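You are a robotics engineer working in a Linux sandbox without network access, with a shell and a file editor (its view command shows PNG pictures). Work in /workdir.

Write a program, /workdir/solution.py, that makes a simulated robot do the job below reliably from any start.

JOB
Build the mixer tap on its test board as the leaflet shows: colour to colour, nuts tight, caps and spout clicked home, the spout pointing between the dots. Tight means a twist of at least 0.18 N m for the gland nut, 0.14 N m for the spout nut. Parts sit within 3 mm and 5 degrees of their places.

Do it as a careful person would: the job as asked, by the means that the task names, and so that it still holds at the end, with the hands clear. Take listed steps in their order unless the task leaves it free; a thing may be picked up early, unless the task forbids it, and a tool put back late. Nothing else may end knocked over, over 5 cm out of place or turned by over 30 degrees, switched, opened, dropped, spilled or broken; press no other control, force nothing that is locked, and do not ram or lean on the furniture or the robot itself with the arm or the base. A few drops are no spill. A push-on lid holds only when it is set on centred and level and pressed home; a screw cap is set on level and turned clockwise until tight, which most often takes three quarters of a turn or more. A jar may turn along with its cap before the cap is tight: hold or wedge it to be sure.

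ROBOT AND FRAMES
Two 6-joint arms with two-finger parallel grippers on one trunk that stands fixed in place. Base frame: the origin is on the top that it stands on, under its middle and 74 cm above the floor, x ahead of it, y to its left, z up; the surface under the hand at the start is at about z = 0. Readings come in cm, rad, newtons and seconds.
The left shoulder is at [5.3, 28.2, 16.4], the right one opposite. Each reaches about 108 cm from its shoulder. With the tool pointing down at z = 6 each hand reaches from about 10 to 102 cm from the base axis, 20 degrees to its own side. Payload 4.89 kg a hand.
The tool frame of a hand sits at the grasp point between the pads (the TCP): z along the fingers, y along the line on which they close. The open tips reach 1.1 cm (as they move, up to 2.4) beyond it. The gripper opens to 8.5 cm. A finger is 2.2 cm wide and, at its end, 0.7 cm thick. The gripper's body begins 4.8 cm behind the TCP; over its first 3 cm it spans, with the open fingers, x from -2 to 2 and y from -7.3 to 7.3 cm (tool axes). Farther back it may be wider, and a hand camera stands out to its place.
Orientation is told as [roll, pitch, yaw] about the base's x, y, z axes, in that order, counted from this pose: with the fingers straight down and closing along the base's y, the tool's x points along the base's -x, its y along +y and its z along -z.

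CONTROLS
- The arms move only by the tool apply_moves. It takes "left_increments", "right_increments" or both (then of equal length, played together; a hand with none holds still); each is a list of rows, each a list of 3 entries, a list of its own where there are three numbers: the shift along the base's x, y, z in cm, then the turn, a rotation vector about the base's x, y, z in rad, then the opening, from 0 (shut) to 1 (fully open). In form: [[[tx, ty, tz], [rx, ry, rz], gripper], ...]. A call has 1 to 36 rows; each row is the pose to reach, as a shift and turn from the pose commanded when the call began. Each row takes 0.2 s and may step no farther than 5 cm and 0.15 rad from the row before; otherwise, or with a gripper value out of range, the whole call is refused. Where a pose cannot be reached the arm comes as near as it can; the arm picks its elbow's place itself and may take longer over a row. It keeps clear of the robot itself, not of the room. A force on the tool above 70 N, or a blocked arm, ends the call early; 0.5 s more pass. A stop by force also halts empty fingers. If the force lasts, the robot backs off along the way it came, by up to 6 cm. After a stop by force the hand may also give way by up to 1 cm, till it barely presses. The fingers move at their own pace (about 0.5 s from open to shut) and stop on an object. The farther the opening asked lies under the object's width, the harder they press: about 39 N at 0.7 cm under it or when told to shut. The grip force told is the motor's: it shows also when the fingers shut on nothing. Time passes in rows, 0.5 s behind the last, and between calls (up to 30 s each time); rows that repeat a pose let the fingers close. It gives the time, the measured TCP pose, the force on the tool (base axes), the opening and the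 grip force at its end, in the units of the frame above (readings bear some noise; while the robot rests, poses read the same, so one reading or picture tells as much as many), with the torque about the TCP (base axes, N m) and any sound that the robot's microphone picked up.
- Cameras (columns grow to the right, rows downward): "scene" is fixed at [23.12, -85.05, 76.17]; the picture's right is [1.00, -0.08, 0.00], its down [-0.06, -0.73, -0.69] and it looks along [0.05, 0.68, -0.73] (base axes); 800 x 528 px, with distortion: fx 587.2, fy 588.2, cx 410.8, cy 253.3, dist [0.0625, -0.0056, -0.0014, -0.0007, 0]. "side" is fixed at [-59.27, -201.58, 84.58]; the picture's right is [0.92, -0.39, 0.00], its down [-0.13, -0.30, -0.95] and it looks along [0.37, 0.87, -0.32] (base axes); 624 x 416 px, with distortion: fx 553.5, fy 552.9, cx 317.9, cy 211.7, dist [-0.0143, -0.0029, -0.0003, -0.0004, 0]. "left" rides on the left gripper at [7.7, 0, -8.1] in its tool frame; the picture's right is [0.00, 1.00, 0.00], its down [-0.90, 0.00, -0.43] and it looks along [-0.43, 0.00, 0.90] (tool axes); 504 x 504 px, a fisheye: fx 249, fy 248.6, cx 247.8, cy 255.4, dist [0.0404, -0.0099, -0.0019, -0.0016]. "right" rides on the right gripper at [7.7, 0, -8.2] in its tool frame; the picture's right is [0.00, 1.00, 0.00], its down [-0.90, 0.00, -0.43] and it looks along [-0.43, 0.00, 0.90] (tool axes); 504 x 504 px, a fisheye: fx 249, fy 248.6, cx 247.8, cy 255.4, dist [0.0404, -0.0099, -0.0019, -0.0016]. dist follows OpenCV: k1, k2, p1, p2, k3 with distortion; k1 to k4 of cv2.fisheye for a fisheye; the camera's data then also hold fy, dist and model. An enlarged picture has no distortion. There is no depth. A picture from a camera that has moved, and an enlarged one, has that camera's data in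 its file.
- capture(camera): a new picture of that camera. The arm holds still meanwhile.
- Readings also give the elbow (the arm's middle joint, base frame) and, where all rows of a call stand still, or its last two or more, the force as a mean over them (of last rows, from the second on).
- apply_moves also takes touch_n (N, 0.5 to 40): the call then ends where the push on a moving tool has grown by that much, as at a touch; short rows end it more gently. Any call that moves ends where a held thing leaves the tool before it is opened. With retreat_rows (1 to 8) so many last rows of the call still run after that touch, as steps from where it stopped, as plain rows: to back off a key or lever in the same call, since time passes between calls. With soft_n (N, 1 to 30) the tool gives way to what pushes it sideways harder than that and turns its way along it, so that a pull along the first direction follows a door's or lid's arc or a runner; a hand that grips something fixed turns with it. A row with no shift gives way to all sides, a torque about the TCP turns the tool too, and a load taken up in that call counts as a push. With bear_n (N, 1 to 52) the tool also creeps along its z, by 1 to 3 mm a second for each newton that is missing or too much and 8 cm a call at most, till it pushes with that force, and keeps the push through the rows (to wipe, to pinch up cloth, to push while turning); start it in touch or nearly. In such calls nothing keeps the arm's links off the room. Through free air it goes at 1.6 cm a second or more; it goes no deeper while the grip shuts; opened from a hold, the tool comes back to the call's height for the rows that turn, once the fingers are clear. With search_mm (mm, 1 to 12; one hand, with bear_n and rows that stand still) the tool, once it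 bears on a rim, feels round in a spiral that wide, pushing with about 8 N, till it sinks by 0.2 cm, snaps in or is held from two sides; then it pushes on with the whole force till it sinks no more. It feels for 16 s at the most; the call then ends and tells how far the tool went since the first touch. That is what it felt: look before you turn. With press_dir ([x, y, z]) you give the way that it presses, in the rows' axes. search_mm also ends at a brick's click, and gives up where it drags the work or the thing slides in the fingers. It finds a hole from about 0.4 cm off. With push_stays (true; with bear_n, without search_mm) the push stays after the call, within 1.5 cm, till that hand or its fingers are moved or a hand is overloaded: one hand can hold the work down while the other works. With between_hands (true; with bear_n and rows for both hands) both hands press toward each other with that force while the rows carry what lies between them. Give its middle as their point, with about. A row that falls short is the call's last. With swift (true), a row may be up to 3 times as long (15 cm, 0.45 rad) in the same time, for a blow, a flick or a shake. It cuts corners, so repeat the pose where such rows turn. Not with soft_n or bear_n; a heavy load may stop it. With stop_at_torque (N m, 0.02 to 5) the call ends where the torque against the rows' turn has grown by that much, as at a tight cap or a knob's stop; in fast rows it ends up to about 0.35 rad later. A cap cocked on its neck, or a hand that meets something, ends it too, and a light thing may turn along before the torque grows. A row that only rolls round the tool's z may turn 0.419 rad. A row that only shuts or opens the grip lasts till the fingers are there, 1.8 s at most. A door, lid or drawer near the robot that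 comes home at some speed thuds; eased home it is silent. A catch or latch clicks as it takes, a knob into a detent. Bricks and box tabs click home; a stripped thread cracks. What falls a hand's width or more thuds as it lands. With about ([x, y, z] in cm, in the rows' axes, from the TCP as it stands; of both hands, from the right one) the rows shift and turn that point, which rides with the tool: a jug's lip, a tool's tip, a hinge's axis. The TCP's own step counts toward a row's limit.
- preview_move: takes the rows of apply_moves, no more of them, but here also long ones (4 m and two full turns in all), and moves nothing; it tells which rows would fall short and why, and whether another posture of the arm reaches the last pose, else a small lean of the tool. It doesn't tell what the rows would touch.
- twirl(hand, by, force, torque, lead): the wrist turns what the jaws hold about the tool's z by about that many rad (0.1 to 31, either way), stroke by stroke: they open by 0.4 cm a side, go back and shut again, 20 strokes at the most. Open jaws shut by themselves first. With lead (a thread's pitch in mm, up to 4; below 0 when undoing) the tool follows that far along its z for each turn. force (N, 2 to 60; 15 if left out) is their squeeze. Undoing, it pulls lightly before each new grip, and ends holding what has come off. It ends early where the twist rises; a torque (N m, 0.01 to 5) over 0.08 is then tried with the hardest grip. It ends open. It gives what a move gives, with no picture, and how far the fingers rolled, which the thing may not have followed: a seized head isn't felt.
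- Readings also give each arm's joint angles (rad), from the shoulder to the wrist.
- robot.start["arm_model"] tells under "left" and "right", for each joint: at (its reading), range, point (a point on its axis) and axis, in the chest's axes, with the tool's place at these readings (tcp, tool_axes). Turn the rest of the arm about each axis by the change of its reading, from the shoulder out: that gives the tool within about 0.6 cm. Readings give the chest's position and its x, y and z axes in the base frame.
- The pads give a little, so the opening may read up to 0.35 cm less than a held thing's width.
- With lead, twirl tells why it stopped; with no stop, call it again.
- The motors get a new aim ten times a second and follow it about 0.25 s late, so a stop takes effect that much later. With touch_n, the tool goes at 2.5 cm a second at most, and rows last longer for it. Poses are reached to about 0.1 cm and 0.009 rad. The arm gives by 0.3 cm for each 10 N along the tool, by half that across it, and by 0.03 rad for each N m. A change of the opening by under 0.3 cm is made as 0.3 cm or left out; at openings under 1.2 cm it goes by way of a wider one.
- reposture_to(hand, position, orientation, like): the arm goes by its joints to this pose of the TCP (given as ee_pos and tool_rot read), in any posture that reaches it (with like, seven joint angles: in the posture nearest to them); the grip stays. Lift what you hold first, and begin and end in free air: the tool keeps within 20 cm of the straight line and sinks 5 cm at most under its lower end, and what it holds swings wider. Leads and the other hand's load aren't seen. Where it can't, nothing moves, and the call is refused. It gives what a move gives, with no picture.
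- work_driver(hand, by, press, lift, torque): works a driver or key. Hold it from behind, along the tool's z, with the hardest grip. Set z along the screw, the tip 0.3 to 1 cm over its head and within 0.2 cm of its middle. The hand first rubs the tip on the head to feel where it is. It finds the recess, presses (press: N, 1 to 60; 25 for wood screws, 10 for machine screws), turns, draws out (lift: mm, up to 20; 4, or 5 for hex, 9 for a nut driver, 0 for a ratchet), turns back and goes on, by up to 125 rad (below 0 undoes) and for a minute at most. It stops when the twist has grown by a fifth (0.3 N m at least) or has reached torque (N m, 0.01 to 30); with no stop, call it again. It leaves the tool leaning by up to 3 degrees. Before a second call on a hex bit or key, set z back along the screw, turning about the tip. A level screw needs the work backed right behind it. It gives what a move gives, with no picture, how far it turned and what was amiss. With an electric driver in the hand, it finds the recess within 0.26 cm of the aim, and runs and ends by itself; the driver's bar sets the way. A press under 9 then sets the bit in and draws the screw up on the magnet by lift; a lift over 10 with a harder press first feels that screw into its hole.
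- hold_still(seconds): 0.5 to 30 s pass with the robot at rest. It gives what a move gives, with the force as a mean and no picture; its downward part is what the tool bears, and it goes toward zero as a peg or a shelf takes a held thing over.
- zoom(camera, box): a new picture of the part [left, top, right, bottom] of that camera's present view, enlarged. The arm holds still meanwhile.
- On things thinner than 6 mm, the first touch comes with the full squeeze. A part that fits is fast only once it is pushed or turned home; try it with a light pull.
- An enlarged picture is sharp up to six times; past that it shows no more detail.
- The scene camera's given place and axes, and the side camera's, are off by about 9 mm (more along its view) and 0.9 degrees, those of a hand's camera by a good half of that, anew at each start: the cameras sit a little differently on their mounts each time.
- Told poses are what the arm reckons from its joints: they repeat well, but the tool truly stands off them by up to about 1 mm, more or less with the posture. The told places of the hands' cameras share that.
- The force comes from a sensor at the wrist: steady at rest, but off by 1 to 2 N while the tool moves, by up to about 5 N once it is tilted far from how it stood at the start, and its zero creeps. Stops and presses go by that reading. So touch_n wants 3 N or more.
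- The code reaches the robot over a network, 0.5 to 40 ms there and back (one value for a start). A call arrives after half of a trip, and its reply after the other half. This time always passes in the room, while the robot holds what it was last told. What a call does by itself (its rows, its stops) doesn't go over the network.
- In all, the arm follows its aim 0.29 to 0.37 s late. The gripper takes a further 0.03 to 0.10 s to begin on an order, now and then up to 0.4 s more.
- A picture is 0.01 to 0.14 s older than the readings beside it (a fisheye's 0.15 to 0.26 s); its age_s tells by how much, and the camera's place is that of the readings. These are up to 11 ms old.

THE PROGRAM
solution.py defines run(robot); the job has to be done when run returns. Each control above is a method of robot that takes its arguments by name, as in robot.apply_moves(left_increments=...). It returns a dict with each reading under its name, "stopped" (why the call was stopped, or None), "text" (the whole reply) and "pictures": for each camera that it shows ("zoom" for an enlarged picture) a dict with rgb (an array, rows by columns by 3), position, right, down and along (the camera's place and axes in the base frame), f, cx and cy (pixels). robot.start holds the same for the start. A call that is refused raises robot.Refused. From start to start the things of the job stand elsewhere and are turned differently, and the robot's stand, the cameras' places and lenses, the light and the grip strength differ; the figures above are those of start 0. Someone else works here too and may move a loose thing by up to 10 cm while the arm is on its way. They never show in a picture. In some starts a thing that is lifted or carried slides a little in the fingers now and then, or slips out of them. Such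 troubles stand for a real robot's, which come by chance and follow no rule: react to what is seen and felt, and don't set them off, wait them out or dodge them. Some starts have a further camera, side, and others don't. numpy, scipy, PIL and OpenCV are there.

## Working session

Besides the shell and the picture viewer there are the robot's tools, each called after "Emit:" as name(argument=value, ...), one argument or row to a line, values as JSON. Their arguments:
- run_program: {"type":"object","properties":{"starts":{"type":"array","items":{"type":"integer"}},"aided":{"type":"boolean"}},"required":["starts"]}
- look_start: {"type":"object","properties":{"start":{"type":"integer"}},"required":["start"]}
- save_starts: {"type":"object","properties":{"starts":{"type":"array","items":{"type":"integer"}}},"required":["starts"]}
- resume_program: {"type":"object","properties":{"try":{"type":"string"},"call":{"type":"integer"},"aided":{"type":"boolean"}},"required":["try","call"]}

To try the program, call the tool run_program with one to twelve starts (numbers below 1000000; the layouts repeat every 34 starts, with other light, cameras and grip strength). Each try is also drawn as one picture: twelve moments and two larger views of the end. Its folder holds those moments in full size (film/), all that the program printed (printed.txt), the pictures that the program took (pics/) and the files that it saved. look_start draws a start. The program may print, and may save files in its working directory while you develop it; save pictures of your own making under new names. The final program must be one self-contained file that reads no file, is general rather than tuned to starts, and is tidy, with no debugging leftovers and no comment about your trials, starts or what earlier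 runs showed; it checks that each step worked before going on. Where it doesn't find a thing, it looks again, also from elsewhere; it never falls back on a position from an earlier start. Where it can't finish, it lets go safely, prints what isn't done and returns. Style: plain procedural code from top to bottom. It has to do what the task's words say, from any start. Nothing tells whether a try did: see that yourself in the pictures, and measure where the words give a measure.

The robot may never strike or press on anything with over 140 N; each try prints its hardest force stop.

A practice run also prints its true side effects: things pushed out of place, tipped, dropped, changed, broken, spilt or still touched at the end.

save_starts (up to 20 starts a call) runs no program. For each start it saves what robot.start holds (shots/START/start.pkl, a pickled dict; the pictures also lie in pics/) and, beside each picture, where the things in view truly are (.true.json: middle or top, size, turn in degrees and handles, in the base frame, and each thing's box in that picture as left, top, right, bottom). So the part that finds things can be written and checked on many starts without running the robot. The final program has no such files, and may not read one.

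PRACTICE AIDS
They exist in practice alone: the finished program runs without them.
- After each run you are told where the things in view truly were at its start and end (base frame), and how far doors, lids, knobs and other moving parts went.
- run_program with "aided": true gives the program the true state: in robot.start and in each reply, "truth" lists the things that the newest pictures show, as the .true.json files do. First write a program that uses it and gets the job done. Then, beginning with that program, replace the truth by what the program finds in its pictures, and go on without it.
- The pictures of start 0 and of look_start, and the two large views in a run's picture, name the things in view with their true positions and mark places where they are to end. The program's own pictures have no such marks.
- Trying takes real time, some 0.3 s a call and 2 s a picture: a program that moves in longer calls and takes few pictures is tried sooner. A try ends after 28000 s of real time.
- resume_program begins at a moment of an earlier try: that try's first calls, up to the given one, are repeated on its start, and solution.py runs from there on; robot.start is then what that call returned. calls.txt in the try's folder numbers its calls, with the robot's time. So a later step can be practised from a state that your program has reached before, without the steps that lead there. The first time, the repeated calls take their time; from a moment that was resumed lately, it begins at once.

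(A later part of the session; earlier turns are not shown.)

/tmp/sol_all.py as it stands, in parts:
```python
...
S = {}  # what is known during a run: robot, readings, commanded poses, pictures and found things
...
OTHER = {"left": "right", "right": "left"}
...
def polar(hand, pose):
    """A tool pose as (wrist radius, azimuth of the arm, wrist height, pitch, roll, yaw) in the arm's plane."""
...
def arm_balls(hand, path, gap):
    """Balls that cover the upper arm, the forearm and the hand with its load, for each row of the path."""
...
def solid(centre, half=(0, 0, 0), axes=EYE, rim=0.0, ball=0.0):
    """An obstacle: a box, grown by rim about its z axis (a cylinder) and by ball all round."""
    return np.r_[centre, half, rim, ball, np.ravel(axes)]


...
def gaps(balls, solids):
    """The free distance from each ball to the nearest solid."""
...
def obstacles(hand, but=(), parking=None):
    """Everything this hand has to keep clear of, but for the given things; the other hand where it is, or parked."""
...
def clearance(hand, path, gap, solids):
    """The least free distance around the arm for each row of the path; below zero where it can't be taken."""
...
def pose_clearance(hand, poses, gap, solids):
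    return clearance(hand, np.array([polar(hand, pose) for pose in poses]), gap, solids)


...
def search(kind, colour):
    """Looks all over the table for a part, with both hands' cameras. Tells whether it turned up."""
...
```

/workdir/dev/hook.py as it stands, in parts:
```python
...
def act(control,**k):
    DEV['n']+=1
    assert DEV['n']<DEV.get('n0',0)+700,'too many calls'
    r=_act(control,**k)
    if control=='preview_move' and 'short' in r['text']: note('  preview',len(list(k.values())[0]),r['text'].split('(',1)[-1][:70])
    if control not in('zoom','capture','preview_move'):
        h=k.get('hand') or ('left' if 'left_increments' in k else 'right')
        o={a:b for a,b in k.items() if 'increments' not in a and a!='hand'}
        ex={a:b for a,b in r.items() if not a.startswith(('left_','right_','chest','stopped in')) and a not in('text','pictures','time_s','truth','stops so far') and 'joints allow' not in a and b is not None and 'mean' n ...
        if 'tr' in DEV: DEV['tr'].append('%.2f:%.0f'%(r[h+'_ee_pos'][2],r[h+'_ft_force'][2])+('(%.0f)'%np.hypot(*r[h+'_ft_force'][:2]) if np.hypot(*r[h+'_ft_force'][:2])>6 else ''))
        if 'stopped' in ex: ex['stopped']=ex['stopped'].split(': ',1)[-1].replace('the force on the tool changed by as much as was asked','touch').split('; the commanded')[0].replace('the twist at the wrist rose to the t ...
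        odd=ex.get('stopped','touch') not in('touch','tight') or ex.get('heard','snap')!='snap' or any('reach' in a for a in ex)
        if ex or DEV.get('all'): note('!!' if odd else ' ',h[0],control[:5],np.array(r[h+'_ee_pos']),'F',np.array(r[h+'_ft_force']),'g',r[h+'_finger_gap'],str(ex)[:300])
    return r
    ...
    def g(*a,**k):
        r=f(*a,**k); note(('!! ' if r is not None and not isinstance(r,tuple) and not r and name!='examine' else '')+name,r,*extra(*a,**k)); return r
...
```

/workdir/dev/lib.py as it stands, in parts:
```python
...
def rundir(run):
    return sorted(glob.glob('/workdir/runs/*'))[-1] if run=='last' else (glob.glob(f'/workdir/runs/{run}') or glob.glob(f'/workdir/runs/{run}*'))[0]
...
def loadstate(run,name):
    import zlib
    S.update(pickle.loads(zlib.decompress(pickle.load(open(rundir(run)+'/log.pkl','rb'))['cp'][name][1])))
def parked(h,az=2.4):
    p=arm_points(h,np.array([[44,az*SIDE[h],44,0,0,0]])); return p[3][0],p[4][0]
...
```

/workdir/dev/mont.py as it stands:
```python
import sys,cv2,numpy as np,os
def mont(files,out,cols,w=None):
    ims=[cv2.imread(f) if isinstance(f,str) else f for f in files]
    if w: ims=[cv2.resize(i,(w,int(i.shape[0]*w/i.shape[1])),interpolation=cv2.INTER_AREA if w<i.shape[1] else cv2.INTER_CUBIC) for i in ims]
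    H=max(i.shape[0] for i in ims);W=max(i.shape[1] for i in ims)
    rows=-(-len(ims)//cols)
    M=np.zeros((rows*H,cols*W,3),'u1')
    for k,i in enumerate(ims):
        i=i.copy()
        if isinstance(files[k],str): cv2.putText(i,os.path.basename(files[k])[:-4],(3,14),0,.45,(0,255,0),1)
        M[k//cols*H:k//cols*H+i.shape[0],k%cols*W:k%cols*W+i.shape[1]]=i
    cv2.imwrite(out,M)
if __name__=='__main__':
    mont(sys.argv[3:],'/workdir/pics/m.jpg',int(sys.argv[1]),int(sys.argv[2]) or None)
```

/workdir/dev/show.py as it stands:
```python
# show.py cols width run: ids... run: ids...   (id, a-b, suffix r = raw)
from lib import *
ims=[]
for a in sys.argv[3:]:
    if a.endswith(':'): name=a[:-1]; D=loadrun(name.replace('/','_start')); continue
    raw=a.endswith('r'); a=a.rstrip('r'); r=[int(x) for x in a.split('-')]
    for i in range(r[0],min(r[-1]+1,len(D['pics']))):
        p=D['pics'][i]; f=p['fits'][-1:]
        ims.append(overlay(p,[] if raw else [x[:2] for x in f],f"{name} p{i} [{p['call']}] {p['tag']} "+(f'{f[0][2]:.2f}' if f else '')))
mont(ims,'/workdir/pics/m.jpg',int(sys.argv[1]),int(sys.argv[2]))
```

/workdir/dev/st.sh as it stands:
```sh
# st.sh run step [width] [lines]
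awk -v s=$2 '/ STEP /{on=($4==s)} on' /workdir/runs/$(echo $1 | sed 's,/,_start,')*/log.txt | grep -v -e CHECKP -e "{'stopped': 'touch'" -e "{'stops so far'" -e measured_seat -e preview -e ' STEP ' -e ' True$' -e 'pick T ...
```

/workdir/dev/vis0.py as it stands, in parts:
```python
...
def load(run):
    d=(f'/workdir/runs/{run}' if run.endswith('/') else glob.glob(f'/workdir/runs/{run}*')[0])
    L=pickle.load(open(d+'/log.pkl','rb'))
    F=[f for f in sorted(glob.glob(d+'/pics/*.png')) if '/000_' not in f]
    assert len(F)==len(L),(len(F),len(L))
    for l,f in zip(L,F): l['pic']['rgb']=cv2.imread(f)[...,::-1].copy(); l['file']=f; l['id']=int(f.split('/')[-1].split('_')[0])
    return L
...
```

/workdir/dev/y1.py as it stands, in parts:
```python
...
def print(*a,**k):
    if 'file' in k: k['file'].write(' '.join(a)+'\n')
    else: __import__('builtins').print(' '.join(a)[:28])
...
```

```bash
cd /workdir; sh dev/st.sh 052/29 13 210 60 | grep -v 'no travel'; echo; sh dev/st.sh 052/30 3 190 40 | grep -v -e 'no travel' -e 'deliver' ;  sh dev/st.sh 052/30 5 190 10
```

```text
[726 p157] choose (vcove(25.3,55.0 0.86) left (1.18 0.15 0 False) ([0.00 0.00 0.00] <-30.0 0.0 0.0>))
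[740 p160] measure (([25.22 55.07 0.09] <0.0 0.0 0.0>) 0.74)
[744 p161] hold_seen (([-0.12 0.00 2.51] d<67.8 -3.6 -8.7>) 0.75) nominal ([-0.05 0.00 2.54] d<67.7 -3.3 -7.9>) g 4.56 40.90
[748 p161] !! l apply [44.19 30.46 22.03] F [0.90 -0.50 1.40] g 3.52 {'stopped': 'the held thing left the tool', 'heard': 'thud'}
[750 p161] put_back None
[750 p161] !! deliver False
[763 p165] examine vcove(44.9,43.6 tilt179 0.78) [44.88 43.25 0.00] 0.00 (26.46 0.78)
[763 p165] look_round vcove(44.9,43.6 tilt179 0.78)
[763 p165] choose None
[775 p166] !! l apply [42.85 12.63 14.05] F [0.50 -0.40 1.60] g 3.88 {'stopped': 'the held thing left the tool', 'heard': 'thud'}
[777 p166] put_back None
[777 p166] carry_over None left valve cover ([44.50 43.38 2.56] d<31.3 -31.0 -0.1>) ([17.34 -18.77 2.73] d<-30.0 60.0 0.0>)
[790 p170] examine vcove(54.1,7.4 tilt179 0.77) [53.82 7.48 0.00] 0.00 (25.99 0.77)
[790 p170] look_round vcove(54.1,7.4 tilt179 0.77)
[790 p170] choose None
[813 p171] carry_over None right valve cover ([53.66 7.51 2.62] d<-17.7 -29.2 -0.8>) ([20.38 -20.21 2.76] d<30.0 60.0 0.0>)
[827 p175] examine vcove(15.9,-23.1 tilt178 0.79) [15.92 -23.27 0.00] 0.00 (27.38 0.79)
[827 p175] look_round vcove(15.9,-23.1 tilt178 0.79)
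[827 p175] choose None
[841 p176] !! r apply [41.67 -35.25 3.50] F [-0.20 0.40 -1.10] g 5.84 {'right hand out of reach, approached as far as the arm can': "row 2 (row 2: the arm would meet the robot's body; short by 1.0 cm and 0.0 ra
[841 p176] carry_over None right valve cover ([16.63 -22.51 2.29] d<41.6 54.8 -0.3>) ([41.89 -35.36 3.21] d<-30.0 -37.5 -0.0>)
[854 p180] examine vcove(46.4,-37.9 tilt179 0.76) [46.54 -38.00 0.00] 0.00 (25.58 0.76)
[854 p180] look_round vcove(46.4,-37.9 tilt179 0.76)
[854 p180] choose None
[869 p181] carry_over None right valve cover ([46.83 -37.87 2.58] d<179.8 -28.8 -0.2>) ([35.34 -39.77 2.73] d<-30.0 60.0 0.0>)
[883 p185] examine vcove(31.4,-36.7 tilt179 0.75) [31.32 -36.73 0.00] 0.00 (25.02 0.75)
[883 p185] look_round vcove(31.4,-36.7 tilt179 0.75)
[883 p185] choose None
[898 p186] carry_over None right valve cover ([32.41 -36.36 2.16] d<18.1 61.0 0.5>) ([18.00 -20.42 3.35] d<-30.0 -30.0 -0.0>)
[911 p190] examine vcove(22.5,-22.9 tilt178 0.76) [22.67 -23.05 0.00] 0.00 (25.58 0.76)
[911 p190] look_round vcove(22.5,-22.9 tilt178 0.76)
[911 p190] choose None
[926 p191] carry_over None right valve cover ([23.32 -23.65 2.16] d<-42.4 61.7 -0.6>) ([18.00 -20.42 3.35] d<-30.0 -30.0 -0.0>)
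[939 p195] examine vcove(23.4,-23.2 tilt179 0.77) [23.46 -23.38 0.00] 0.00 (26.02 0.77)
[939 p195] look_round vcove(23.4,-23.2 tilt179 0.77)
[939 p195] choose None
[953 p196] carry_over None right valve cover ([24.36 -23.53 2.16] d<-19.1 61.4 -0.5>) ([42.00 -35.42 3.35] d<-30.0 -30.0 0.0>)
[966 p200] examine vcove(45.5,-37.0 tilt178 0.76) [45.46 -36.99 0.00] 0.00 (25.53 0.76)
[966 p200] look_round vcove(45.5,-37.0 tilt178 0.76)
[966 p200] choose None
[981 p201] carry_over None right valve cover ([45.91 -36.88 2.59] d<-158.0 -28.5 0.6>) ([35.34 -39.77 2.73] d<-30.0 60.0 -0.0>)
[995 p205] examine vcove(31.8,-37.4 tilt179 0.76) [31.80 -37.44 0.00] 0.00 (25.50 0.76)
[995 p205] look_round vcove(31.8,-37.4 tilt179 0.76)
[995 p205] choose None
[1009 p206] carry_over None right valve cover ([31.89 -38.44 2.15] d<-83.5 60.8 -0.3>) ([18.00 -20.42 3.35] d<-30.0 -30.0 -0.0>)
[1022 p210] examine vcove(21.6,-23.5 tilt179 0.78) [21.66 -23.69 0.00] 0.00 (26.64 0.78)
[1022 p210] look_round vcove(21.6,-23.5 tilt179 0.78)
[1022 p210] choose None
[1030 p211] !! r apply [20.49 -21.48 5.90] F [-1.00 -1.20 -1.60] g 3.84 {'stopped': 'the held thing left the tool'}
[1032 p211] put_back None
[1032 p211] carry_over None right valve cover ([21.36 -23.13 2.56] d<-61.9 -29.4 -0.0>) ([20.34 -20.23 2.73] d<30.0 60.0 0.0>)
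[1045 p215] examine vcove(20.5,-22.1 tilt178 0.78) [20.52 -22.09 0.00] 0.00 (26.39 0.78)
[1045 p215] look_round vcove(20.5,-22.1 tilt178 0.78)
[1045 p215] choose None

[393 p131]   r apply [16.46 -8.22 10.53] F [0.90 -0.10 -0.30] g 3.51 {'head pan, tilt': [-0.3, 1.189]}
[394 p131] choose (useal(25.8,-50.4 0.86) right (5.30 0.15 0 False) ([0.00 0.00 0.00] <-135.0 0.0 0.0>))
[396 p131]   r apply [18.18 -19.21 10.49] F [0.00 -0.20 -0.30] g 3.51 {'head pan, tilt': [-0.3, 1.189]}
[399 p132]   r apply [31.71 -51.37 10.67] F [0.20 -0.20 -0.40] g 3.51 {'head pan, tilt': [-0.3, 1.189]}
[400 p132]   r apply [29.61 -56.26 3.41] F [0.60 -0.60 0.40] g 3.51 {'head pan, tilt': [-0.3, 1.189]}
[403 p133]   r apply [26.22 -50.87 4.79] F [0.30 -0.50 0.00] g 3.51 {'head pan, tilt': [-0.3, 1.189]}
[404 p134] measure (([25.84 -50.34 0.04] <0.0 0.0 0.0>) 0.58)
[405 p134]   r apply [26.23 -50.90 4.88] F [0.10 -0.50 -0.10] g 3.51 {'head pan, tilt': [-0.3, 1.189]}
[406 p134]   r apply [26.05 -50.70 2.67] F [0.20 -0.20 -0.10] g 3.51 {'head pan, tilt': [-0.3, 1.189]}
[407 p134]   r apply [26.05 -50.70 2.67] F [0.60 -0.50 0.50] g 2.26 {'head pan, tilt': [-0.3, 1.189]}
[408 p135] hold_seen (([-0.06 0.00 2.69] d<-56.5 -4.8 7.2>) 0.37) nominal ([-0.04 0.00 2.68] d<-56.5 -4.8 7.2>) g 2.26 1.00
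[409 p135]   r apply [26.22 -50.91 4.86] F [0.10 -0.30 -0.90] g 2.22 {'head pan, tilt': [-0.3, 1.189]}
[411 p135]   r apply [21.38 -30.61 10.53] F [0.20 0.20 -0.10] g 2.22 {'head pan, tilt': [-0.3, 1.189]}
[412 p135]   r apply [16.53 -27.15 10.60] F [0.20 0.80 -0.10] g 2.22 {'head pan, tilt': [-0.3, 1.189]}
[413 p136] hold_seen (([0.52 0.00 3.31] d<-56.5 -4.8 7.2>) 0.24) nominal ([-0.04 0.00 2.68] d<-56.5 -4.8 7.2>) g 2.22 0.10
[413 p136] still_held True ([-0.35 0.00 4.70] d<-56.5 -4.8 7.2>)
[414 p136]   r apply [16.57 -27.14 11.40] F [0.10 0.20 -0.30] g 2.22 {'head pan, tilt': [-0.3, 1.189]}
[415 p136]   r apply [16.56 -27.14 10.39] F [0.40 0.50 0.30] g 2.22 {'head pan, tilt': [-0.3, 1.189]}
[416 p136]   r apply [16.56 -27.14 10.39] F [0.40 0.60 -0.10] g 3.51 {'head pan, tilt': [-0.3, 1.189]}
[417 p136]   r apply [16.58 -26.86 12.56] F [-0.30 0.40 -0.60] g 3.51 {'head pan, tilt': [-0.3, 1.189]}
[418 p136]   r apply [16.58 -26.86 12.56] F [0.30 0.30 -0.50] g 1.64 {'head pan, tilt': [-0.3, 1.189]}
[418 p136] !! press_home False
[418 p136] !! secure False
[419 p136]   r apply [16.58 -26.86 12.55] F [-0.40 0.30 -0.80] g 4.06 {'head pan, tilt': [-0.3, 1.189]}
[421 p136]   r apply [18.15 -19.26 10.71] F [-0.30 -0.20 0.20] g 4.06 {'head pan, tilt': [-0.3, 1.189]}
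[424 p137]   r apply [24.57 -20.53 11.70] F [0.20 -0.10 0.10] g 4.06 {'head pan, tilt': [-0.3, 1.189]}
[427 p138]   r apply [16.12 -13.12 11.73] F [0.70 0.10 0.10] g 4.06 {'head pan, tilt': [-0.3, 1.189]}
[428 p139] examine None [16.50 -27.49 5.69] 1.80 (6.71 0.50)
[430 p139]   r apply [18.20 -19.16 21.79] F [-0.20 0.50 0.00] g 4.06 {'head pan, tilt': [-0.3, 1.189]}
[433 p140]   r apply [32.01 -45.03 21.84] F [0.10 0.10 0.10] g 4.06 {'head pan, tilt': [-0.3, 1.189]}
[436 p141]   r apply [27.70 -42.33 7.82] F [0.40 -0.30 0.50] g 4.06 {'head pan, tilt': [-0.3, 1.189]}
[439 p142]   r apply [34.04 -43.60 8.77] F [-0.30 0.20 0.10] g 4.06 {'head pan, tilt': [-0.3, 1.189]}
[442 p143]   r apply [29.78 -48.49 8.80] F [0.10 0.00 0.30] g 4.06 {'head pan, tilt': [-0.3, 1.189]}
[443 p144] examine useal(25.9,-50.6 0.81) [25.96 -50.60 0.00] 0.00 (20.58 0.81)
[443 p144] look_round useal(25.9,-50.6 0.81)
[444 p144]   r apply [29.78 -48.49 8.80] F [0.30 -0.10 0.20] g 3.51 {'head pan, tilt': [-0.3, 1.189]}
[582 p167]   l apply [30.89 13.31 37.97] F [1.10 -0.20 0.40] g 5.03 {'head pan, tilt': [-0.3, 1.189]}
[583 p167]   l apply [34.12 67.55 37.95] F [1.30 -0.50 0.20] g 5.03 {'head pan, tilt': [-0.3, 1.189]}
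[584 p167]   l apply [-12.74 77.33 37.97] F [0.90 -0.60 0.10] g 5.03 {'head pan, tilt': [-0.3, 1.189]}
[585 p167]   r apply [-12.74 -77.31 37.98] F [-0.40 -0.20 -0.30] g 1.95 {'head pan, tilt': [-0.3, 1.189]}
[586 p167] choose (r.ccart(17.7,-61.0 0.76) right (3.93 0 0 False) ([0.00 0.00 0.00] <-90.0 0.0 0.0>))
[586 p167]   no travel right ([22.53 -6.57 13.80] d<45.0 0.0 0.0>)
[586 p167]   no travel right ([22.53 -6.57 16.60] d<45.0 0.0 0.0>)
[586 p167]   no travel right ([22.53 -6.57 20.60] d<45.0 0.0 0.0>)
[586 p167]   no travel right ([22.53 -6.57 26.60] d<45.0 0.0 0.0>)
[586 p167]   no travel right ([20.41 -8.70 13.80] d<45.0 0.0 0.0>)
```

```bash
cd /workdir; sed -i "s/'truth','stops so far')/'truth','stops so far','head pan, tilt')/" dev/hook.py; grep -c 'head pan' runs/052*/log.txt runs/047*/log.txt runs/041*/log.txt | grep -v ':0'; awk '/ STEP /{on=($4==5)} on' runs/052_start30/log.txt | grep -e preview | cut -d' ' -f3- | sort | uniq -c | sort -rn | head -5;  awk '/ STEP /{on=($4==5)} on' runs/052_start30/log.txt | grep -v -e preview -e 'no travel' -e 'head pan'| cut -c1-150 | head -20; python - <<'E'
import pickle
for s in (30,29):
    d=pickle.load(open(f'/workdir/shots/{s}/start.pkl','rb')); print(s,[k for k in d if not k.startswith(('left','right'))],{k:v['position'] for k,v in d['pictures'].items()})
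E
grep -h preview runs/052*/log.txt | sed 's/.*row [0-9]*: //; s/;.*//' | sort | uniq -c
```

```text
runs/052_start30/log.txt:361
[580 p167] STEP 5 cartridge 1 red
[586 p167] choose (r.ccart(17.7,-61.0 0.76) right (3.93 0 0 False) ([0.00 0.00 0.00] <-90.0 0.0 0.0>))
[590 p167] measured_seat None 0.68
[603 p171] examine r.ccart(17.7,-61.0 0.80) [17.66 -61.03 0.00] 0.00 (20.69 0.80)
[603 p171] look_round r.ccart(17.7,-61.0 0.80)
[605 p171] choose (r.ccart(17.7,-61.0 0.80) right (5.50 0 0 False) ([0.00 0.00 0.00] <30.0 0.0 0.0>))
[607 p171] measured_seat None 0.05
[620 p175] examine r.ccart(17.7,-61.0 0.81) [17.71 -60.96 0.00] 0.00 (21.08 0.81)
[620 p175] look_round r.ccart(17.7,-61.0 0.81)
[622 p175] choose (r.ccart(17.7,-61.0 0.81) right (6.09 0 0 False) ([0.00 0.00 0.00] <-30.0 0.0 0.0>))
[622 p175] measured_seat None 0.04
[635 p179] examine r.ccart(17.7,-61.0 0.81) [17.72 -60.97 0.00] 0.00 (20.90 0.81)
[635 p179] look_round r.ccart(17.7,-61.0 0.81)
[637 p179] choose (r.ccart(17.7,-61.0 0.81) right (0.39 0 0 False) ([0.00 0.00 0.00] <165.0 0.0 0.0>))
[637 p179] measured_seat None 0.13
[650 p183] examine r.ccart(17.7,-61.0 0.81) [17.73 -60.97 0.00] 0.00 (21.19 0.81)
[650 p183] look_round r.ccart(17.7,-61.0 0.81)
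[652 p183] choose (r.ccart(17.7,-61.0 0.81) right (0.98 0 0 False) ([0.00 0.00 0.00] <-45.0 0.0 0.0>))
[652 p183] measured_seat None 0.21
[665 p187] examine r.ccart(17.7,-61.0 0.81) [17.71 -60.98 0.00] 0.00 (21.17 0.81)
30 ['stopped', 'text', 'time_s', 'chest position', 'chest axes', 'head pan, tilt', 'pictures', 'arm_model'] {'scene': array([-10.12,  -1.81,  82.69]), 'right': array([  1.41, -76.65,  35.09]), 'left': array([48.33,  1.55, 42.08]), 'side': array([25.35, 74.29, 57.61])}
29 ['stopped', 'text', 'time_s', 'chest position', 'chest axes', 'pictures', 'arm_model'] {'scene': array([  2.77, -83.19,  70.73]), 'right': array([39.58, -3.56, 44.54]), 'left': array([42.78, 56.5 , 44.64]), 'side': array([ 12.99, 107.07,  38.14])}
      2 the arm would meet the other arm
     20 the arm would meet the robot's body
```

```bash
cd /workdir; ls runs/052_start30/film | head -20; python - <<'E'
import cv2,glob
im=cv2.imread('/workdir/runs/052_start30/film.png'); print(im.shape); h=im.shape[0]
cv2.imwrite('/workdir/pics/m.jpg',cv2.resize(im,None,fx=1400/im.shape[1],fy=1400/im.shape[1],interpolation=cv2.INTER_AREA))
E
```

```text
00_0s.png
01_39s.png
02_91s.png
03_155s.png
04_250s.png
05_395s.png
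06_557s.png
07_878s.png
08_1029s.png
09_1210s.png
10_1533s.png
11_1766s.png
(1000, 1280, 3)
```

View /workdir/pics/m.jpg

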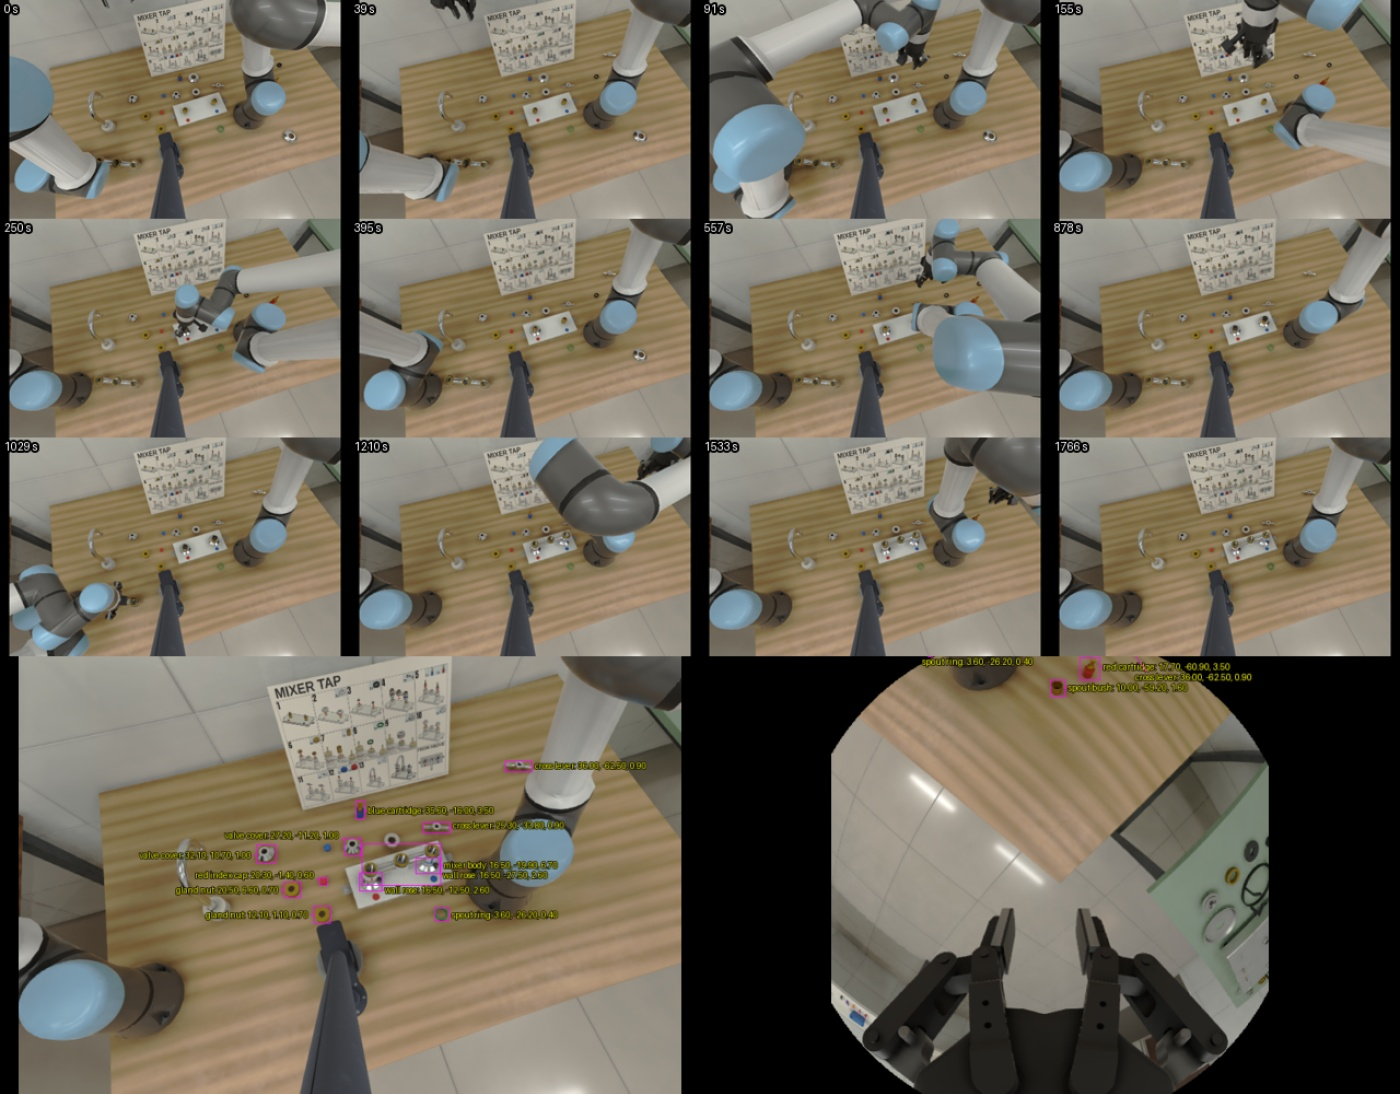

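```bash
cd /workdir/dev; awk '/ STEP /{on=($4==5)} on' ../runs/052_start30/log.txt | sed "s/{'head.*//" | sed -n '30,42p' | cut -c1-120; cat > t24.py <<'E'
from lib import *
D=pickle.load(open(rundir('052_start30')+'/log.pkl','rb')); print(list(D['cp']))
loadstate('052_start30','n586'); h,g=S['goal']; g=(np.array([22.53,-6.57,13.8]),g[1])
sol=obstacles(h); print(polar(h,S['aim'][h]),polar(h,g),pose_clearance(h,[S['aim'][h],g],2,sol))
for r in (27,38,55,65):
  for z in (38,46,56):
    path=np.array([[r,a,z,0,0,0] for a in np.arange(-2.4,1.3,.2)]); print(r,z,clearance(h,path,2,sol).round(0))
print(S['leaflet'][0])
E
python t24.py; python show.py 4 320 052_start30: 168 172 176 180 
```

```text
[588 p167]   no travel right ([21.11 -16.47 20.60] d<45.0 0.0 0.0>)
[588 p167]   no travel right ([21.11 -16.47 26.60] d<45.0 0.0 0.0>)
[590 p167] !! r apply [31.33 -50.94 38.08] F [-0.20 -0.70 -0.30] g 1.95 {'stopped': 'the arm was blocked (upper arm on s
[590 p167]   no travel right ([12.63 -16.48 13.80] d<45.0 0.0 0.0>)
[590 p167]   no travel right ([12.63 -16.48 16.60] d<45.0 0.0 0.0>)
[590 p167]   no travel right ([12.63 -16.48 20.60] d<45.0 0.0 0.0>)
[590 p167]   no travel right ([12.63 -16.48 26.60] d<45.0 0.0 0.0>)
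[590 p167] measured_seat None 0.68
[591 p167]   r apply [31.30 -50.96 38.10] F [-0.10 -0.20 -0.70] g 4.06 {'the right upper arm leant on something, up to 3
[593 p167]   r apply [22.73 -67.79 21.77] F [-0.30 -0.20 -0.10] g 4.06 {'the right upper arm leant on something, up to 3
[596 p168]   r apply [22.74 -67.73 7.01] F [0.30 -0.20 0.00] g 4.06 
[599 p169]   r apply [21.70 -60.24 7.97] F [-0.10 -0.60 -0.70] g 4.06 
[602 p170]   r apply [16.68 -72.39 8.03] F [0.10 0.30 -0.70] g 4.06 
['n69', '0', '1', 'n178', 'n187', 'n190', 'n246', 'n276', 'n304', 'n342', '2', '3', 'n418', 'n422', 'n437', 'n440', 'n468', 'n472', 'n479', '4', 'n545', '5', 'n586', 'n588', 'n590', 'n605', 'n607', 'n622', 'n637', 'n652', 'n667', 'n682', 'n697', 'n712', 'n714', 'n716', 'n723', 'n733', 'n735', 'n742', 'n750', 'n757', 'n765', 'n767', 'n774']
[39.999 -2.4   45.795 -0.    -0.     0.   ] [39.096  0.784 21.6    0.     0.     0.001] [0.7 0.7]
27 38 [1. 1. 1. 1. 1. 1. 1. 1. 0. 0. 1. 1. 1. 1. 1. 1. 1. 1. 1.]
27 46 [1. 1. 1. 1. 1. 1. 1. 1. 0. 0. 1. 1. 1. 1. 1. 1. 1. 1. 1.]
27 56 [1. 1. 1. 1. 1. 1. 1. 1. 0. 0. 1. 1. 1. 1. 1. 1. 1. 1. 1.]
38 38 [1. 1. 1. 1. 1. 1. 1. 1. 0. 0. 1. 1. 1. 1. 1. 1. 1. 1. 1.]
38 46 [1. 1. 1. 1. 1. 1. 1. 1. 0. 0. 1. 1. 1. 1. 1. 1. 1. 1. 1.]
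38 56 [1. 1. 1. 1. 1. 1. 1. 1. 0. 0. 1. 1. 1. 1. 1. 1. 1. 1. 1.]
55 38 [ 1.  1.  1.  1.  1.  1.  1.  1.  0. -2. -4. -5. -3. -1.  1.  1.  1.  1.  1.]
55 46 [ 1.  1.  1.  1.  1.  1.  1.  1.  0. -2. -4. -5. -3. -1.  1.  1.  1.  1.  1.]
55 56 [ 1.  1.  1.  1.  1.  1.  1.  1.  0. -2. -4. -5. -3. -1.  1.  1.  1.  1.  1.]
65 38 [ 1.  1.  1.  1.  1.  1.  1.  1. -4. -5. -5. -5. -5. -5. -3.  1.  1.  1.  1.]
65 46 [ 1.  1.  1.  1.  1.  1.  1.  1. -4. -5. -5. -5. -5. -5. -3.  1.  1.  1.  1.]
65 56 [ 1.  1.  1.  1.  1.  1.  1.  1. -4. -5. -5. -5. -5. -5. -3.  1.  1.  1. -0.]
[ 40.839 -22.538   0.   ]
```

```bash
cd /workdir/dev; grep -h -e blocked -e leant ../runs/0[45]*/log.txt | cut -c1-420 | head -5; grep -l -e blocked -e leant ../runs/0[45]*/log.txt; cat > t24.py <<'E'
from lib import *
for n in ('n588','n590'):
  loadstate('052_start30',n); h,g=S['goal']
  sol=obstacles(h); P=polar(h,S['aim'][h]); print(n,P,polar(h,g),pose_clearance(h,[S['aim'][h],g],2,sol))
u,f,t=arm_balls(h,P[None],2); B=np.hstack([u[:,2:],f,t])[0]
G=np.array([gaps(B,[s]) for s in sol]); 
for i,j in np.argwhere(G<2): print(i,sol[i][:8],B[j],G[i,j].round(2))
E
python t24.py; ls ../runs/052_start30/; grep -E '^ *(58[89]|59[0-3])\b' ../runs/052_start30/calls.txt | cut -c1-200
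```

```text
[644 p149]   l apply [21.79 -33.22 3.30] F [-3.40 0.50 0.10] g 1.44 {'the left forearm leant on something, up to 25 N': ''}
[645 p149]   l apply [21.74 -33.24 3.33] F [-4.40 -0.60 5.60] g 0.00 {'the left forearm leant on something, up to 26 N': ''}
[711 p144]   l apply [48.75 27.53 2.41] F [-0.10 1.10 1.00] g 5.80 {'the left forearm leant on something, up to 6 N': ''}
[712 p144]   l apply [48.75 27.53 2.42] F [-0.30 1.20 1.90] g 4.52 {'the left forearm leant on something, up to 6 N': ''}
[843 p149]   l apply [48.67 26.11 2.46] F [-0.30 0.50 0.70] g 5.85 {'the left forearm leant on something, up to 9 N': '', 'stops so far': '1, the hardest at 131 N'}
../runs/041_start5/log.txt
../runs/041_start8/log.txt
../runs/047_start16/log.txt
../runs/052_start30/log.txt
n588 [26.987 -0.874 45.809 -0.002 -0.009 -0.07 ] [29.665  0.568 34.399  0.     0.     0.218] [0.7 0.7]
n590 [26.88  -0.852 45.879 -0.004 -0.009 -0.066] [26.371  0.784 34.399  0.     0.     0.002] [0.675 0.7  ]
3 [  6.  -42.   10.    0.    0.   10.    2.5   5.3] [ 17.288 -32.122  16.4     6.5  ] 0.7
3 [  6.  -42.   10.    0.    0.   10.    2.5   5.3] [ 16.385 -32.912  16.4     5.2  ] 0.8
3 [  6.  -42.   10.    0.    0.   10.    2.5   5.3] [ 14.605 -30.878  20.272   5.2  ] 1.07
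108 [ 16.54  -27.516   6.69    0.      0.      3.09    1.9     0.   ] [ 17.288 -32.122  16.4     6.5  ] 0.67
calls.txt
film
film.png
log.pkl
log.txt
pics
printed.txt
solution.py
588 1099.1 s apply_moves
589 1107.7 s preview_move
590 1108.6 s apply_moves
591 1111.9 s apply_moves
592 1111.9 s preview_move
593 1117.2 s apply_moves
```

```bash
cd /workdir/dev; grep -h -e blocked -e leant ../runs/052_start30/log.txt ../runs/041_start8/log.txt| cut -c1-420 | head -6; python - <<'E'
import pickle,cv2,numpy as np
d=pickle.load(open(f'/workdir/shots/30/start.pkl','rb')); m=d['arm_model']['right']
print(m if not isinstance(m,dict) else {k:v for k,v in m.items()})
a=cv2.imread('/workdir/runs/052_start30/film/11_1766s.png'); b=cv2.imread('/workdir/runs/052_start30/film/04_250s.png'); print(a.shape)
s=d['pictures']['side']['rgb'][...,::-1]
H,W=a.shape[:2]
t=[cv2.resize(x[int(.25*H):int(.75*H),int(.45*W):int(.45*W)+int(.7*H)],(700,500),interpolation=cv2.INTER_CUBIC) for x in (a,b)]
cv2.imwrite('/workdir/pics/m.jpg',np.hstack(t))
E
```

```text
[588 p167] !! r apply [31.18 -51.54 38.01] F [0.10 -0.50 -0.30] g 1.95 {'stopped': 'the arm was blocked (upper arm on something outside)', 'the right upper arm leant on something, up to 25 N': '', 'head pan, tilt': [-0.3, 1.189]}
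[590 p167] !! r apply [31.33 -50.94 38.08] F [-0.20 -0.70 -0.30] g 1.95 {'stopped': 'the arm was blocked (upper arm on something outside)', 'the right upper arm leant on something, up to 65 N': '', 'head pan, tilt': [-0.3, 1.189], 'hardest press of base, trunk or arm so far': '59 N'}
[591 p167]   r apply [31.30 -50.96 38.10] F [-0.10 -0.20 -0.70] g 4.06 {'the right upper arm leant on something, up to 33 N': '', 'head pan, tilt': [-0.3, 1.189], 'hardest press of base, trunk or arm so far': '59 N'}
[593 p167]   r apply [22.73 -67.79 21.77] F [-0.30 -0.20 -0.10] g 4.06 {'the right upper arm leant on something, up to 33 N': '', 'head pan, tilt': [-0.3, 1.189], 'hardest press of base, trunk or arm so far': '59 N'}
[607 p171] !! r apply [31.30 -51.34 13.79] F [-0.10 -0.20 -0.70] g 1.95 {'stopped': 'the arm was blocked (upper arm on something outside)', 'the right upper arm leant on something, up to 53 N': '', 'head pan, tilt': [-0.3, 1.189], 'hardest press of base, trunk or arm so far': '59 N'}
[608 p171]   r apply [31.32 -51.30 13.81] F [-0.40 0.00 -0.10] g 4.06 {'the right upper arm leant on something, up to 20 N': '', 'head pan, tilt': [-0.3, 1.189], 'hardest press of base, trunk or arm so far': '59 N'}
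{'at': [-1.87815, -0.40963, 0.0, 2.08253, 1.67412, 1.56957, -1.87885], 'range': [[-2.96706, 2.96706], [-1.65806, 1.95477], [0.0, 0.0], [0.03491, 2.86234], [-1.15192, 4.76475], [-2.96706, 2.96706], [-3.05433, 3.05433]], 'point': [[6.0, -42.0, 0.0], [19.15, -46.17, 0.0], [19.15, -46.17, 0.0], [11.79, -26.08, 38.99], [-0.01, -63.25, 34.99], [12.1, -67.09, 34.99], [9.08, -76.64, 25.01]], 'axis': [[0.0, 0.0, 1.0], [0.9532, -0.3025, 0.0], [0.0, 0.0, 0.0], [0.9532, -0.3025, 0.0], [-0.9532, 0.3025, 0.0], [0.3025, 0.9532, -0.0014], [0.0007, -0.0017, -1.0]], 'slides': [False, False, False, False, False, False, False], 'tcp': [9.09, -76.66, 10.8], 'tool_axes': [[-1.0, -0.0008, -0.0007], [-0.0008, 1.0, -0.0017], [0.0007, -0.0017, -1.0]]}
(400, 640, 3)
```

View /workdir/pics/m.jpg

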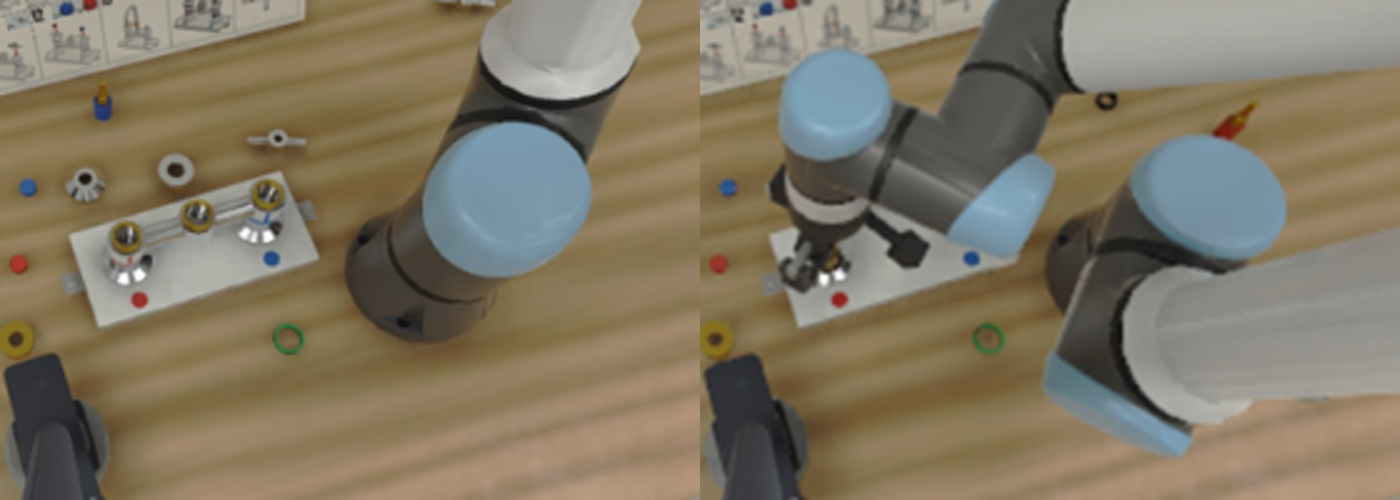

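```bash
cd /workdir/dev; cat > t24.py <<'E'
from lib import *
import re
for run in ('041_start5','041_start8','047_start16'):
  L=open(rundir(run)+'/log.txt').read().split('\n'); i=[k for k,l in enumerate(L) if 'leant' in l][0]
  st=[l for l in L[:i] if ' STEP ' in l][-1].split()[3]; print(run,st,L[i][:150]); print([l for l in L[:i] if 'choose' in l][-1][:90])
  D=pickle.load(open(rundir(run)+'/log.pkl','rb')); p=D['pics'][int(re.search(r' p(\d+)',L[i])[1])]
  loadstate(run,st); h=p['hand']; pose=np.array(re.search(r'apply \[(.*?)\]',L[i])[1].split(),float),p['tool'][1]
  P=polar(h,pose); sol=obstacles(h,(),parked(OTHER[h]))+[solid(-5*Z,(300,300,5))]; u,f,t=arm_balls(h,P[None],2); B=f[0]; print(P)
  G=np.array([gaps(B,[s]) for s in sol])
  for i,j in sorted(np.argwhere(G<3.5),key=lambda k:G[tuple(k)])[:3]: print('  ',i,sol[i][:8].round(1),j,B[j].round(1),G[i,j].round(2))
E
python t24.py
```

```text
041_start5 10 [644 p149]   l apply [21.79 -33.22 3.30] F [-3.40 0.50 0.10] g 1.44 {'the left forearm leant on something, up to 25 N': ''}
[630 p146] choose (sring(23.0,-33.7 0.92) left (4.52 -0.50 1.00 False) ([0.00 0.00 0.00] <
[66.313 -1.093  8.149 -0.405 -0.299 -0.611]
   121 [31.5 -7.5 12.   0.   0.   2.   0.7  0. ] 9 [31.  -7.8 20.6  4.7] 1.9
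   121 [31.5 -7.5 12.   0.   0.   2.   0.7  0. ] 10 [33.  -6.8 20.6  4.7] 1.96
   121 [31.5 -7.5 12.   0.   0.   2.   0.7  0. ] 11 [28.5 -9.1 20.6  4.7] 2.43
041_start8 12 [711 p144]   l apply [48.75 27.53 2.41] F [-0.10 1.10 1.00] g 5.80 {'the left forearm leant on something, up to 6 N': ''}
[700 p141] choose (vcove(48.7,27.6 0.81) left (0.00 0 0 False) ([0.00 0.00 0.00] <45.0 0.0
[45.201 -0.023 10.21   0.004 -0.003  0.021]
   83 [40.9 39.7 19.3  0.   0.   0.7  0.9  0. ] 9 [39.1 40.5 26.6  4.7] 2.01
   82 [39.6 39.8 18.9  0.   0.   0.7  0.9  0. ] 9 [39.1 40.5 26.6  4.7] 2.04
   83 [40.9 39.7 19.3  0.   0.   0.7  0.9  0. ] 11 [39.1 37.8 26.6  4.7] 2.23
047_start16 12 [843 p149]   l apply [48.67 26.11 2.46] F [-0.30 0.50 0.70] g 5.85 {'the left forearm leant on something, up to 9 N': '', 'stops so far': '1, the hard
[832 p146] choose (vcove(48.7,26.0 0.81) left (0.00 0 0 False) ([0.00 0.00 0.00] <45.0 0.0
[45.657 -0.06  10.26   0.004  0.004  0.062]
   83 [40.  39.2 19.3  0.   0.   0.7  0.9  0. ] 9 [39.5 39.3 26.7  4.7] 1.85
   84 [41.5 39.2 19.3  0.   0.   0.7  0.9  0. ] 9 [39.5 39.3 26.7  4.7] 1.89
   82 [38.7 39.2 18.9  0.   0.   0.7  0.9  0. ] 9 [39.5 39.3 26.7  4.7] 2.03
```

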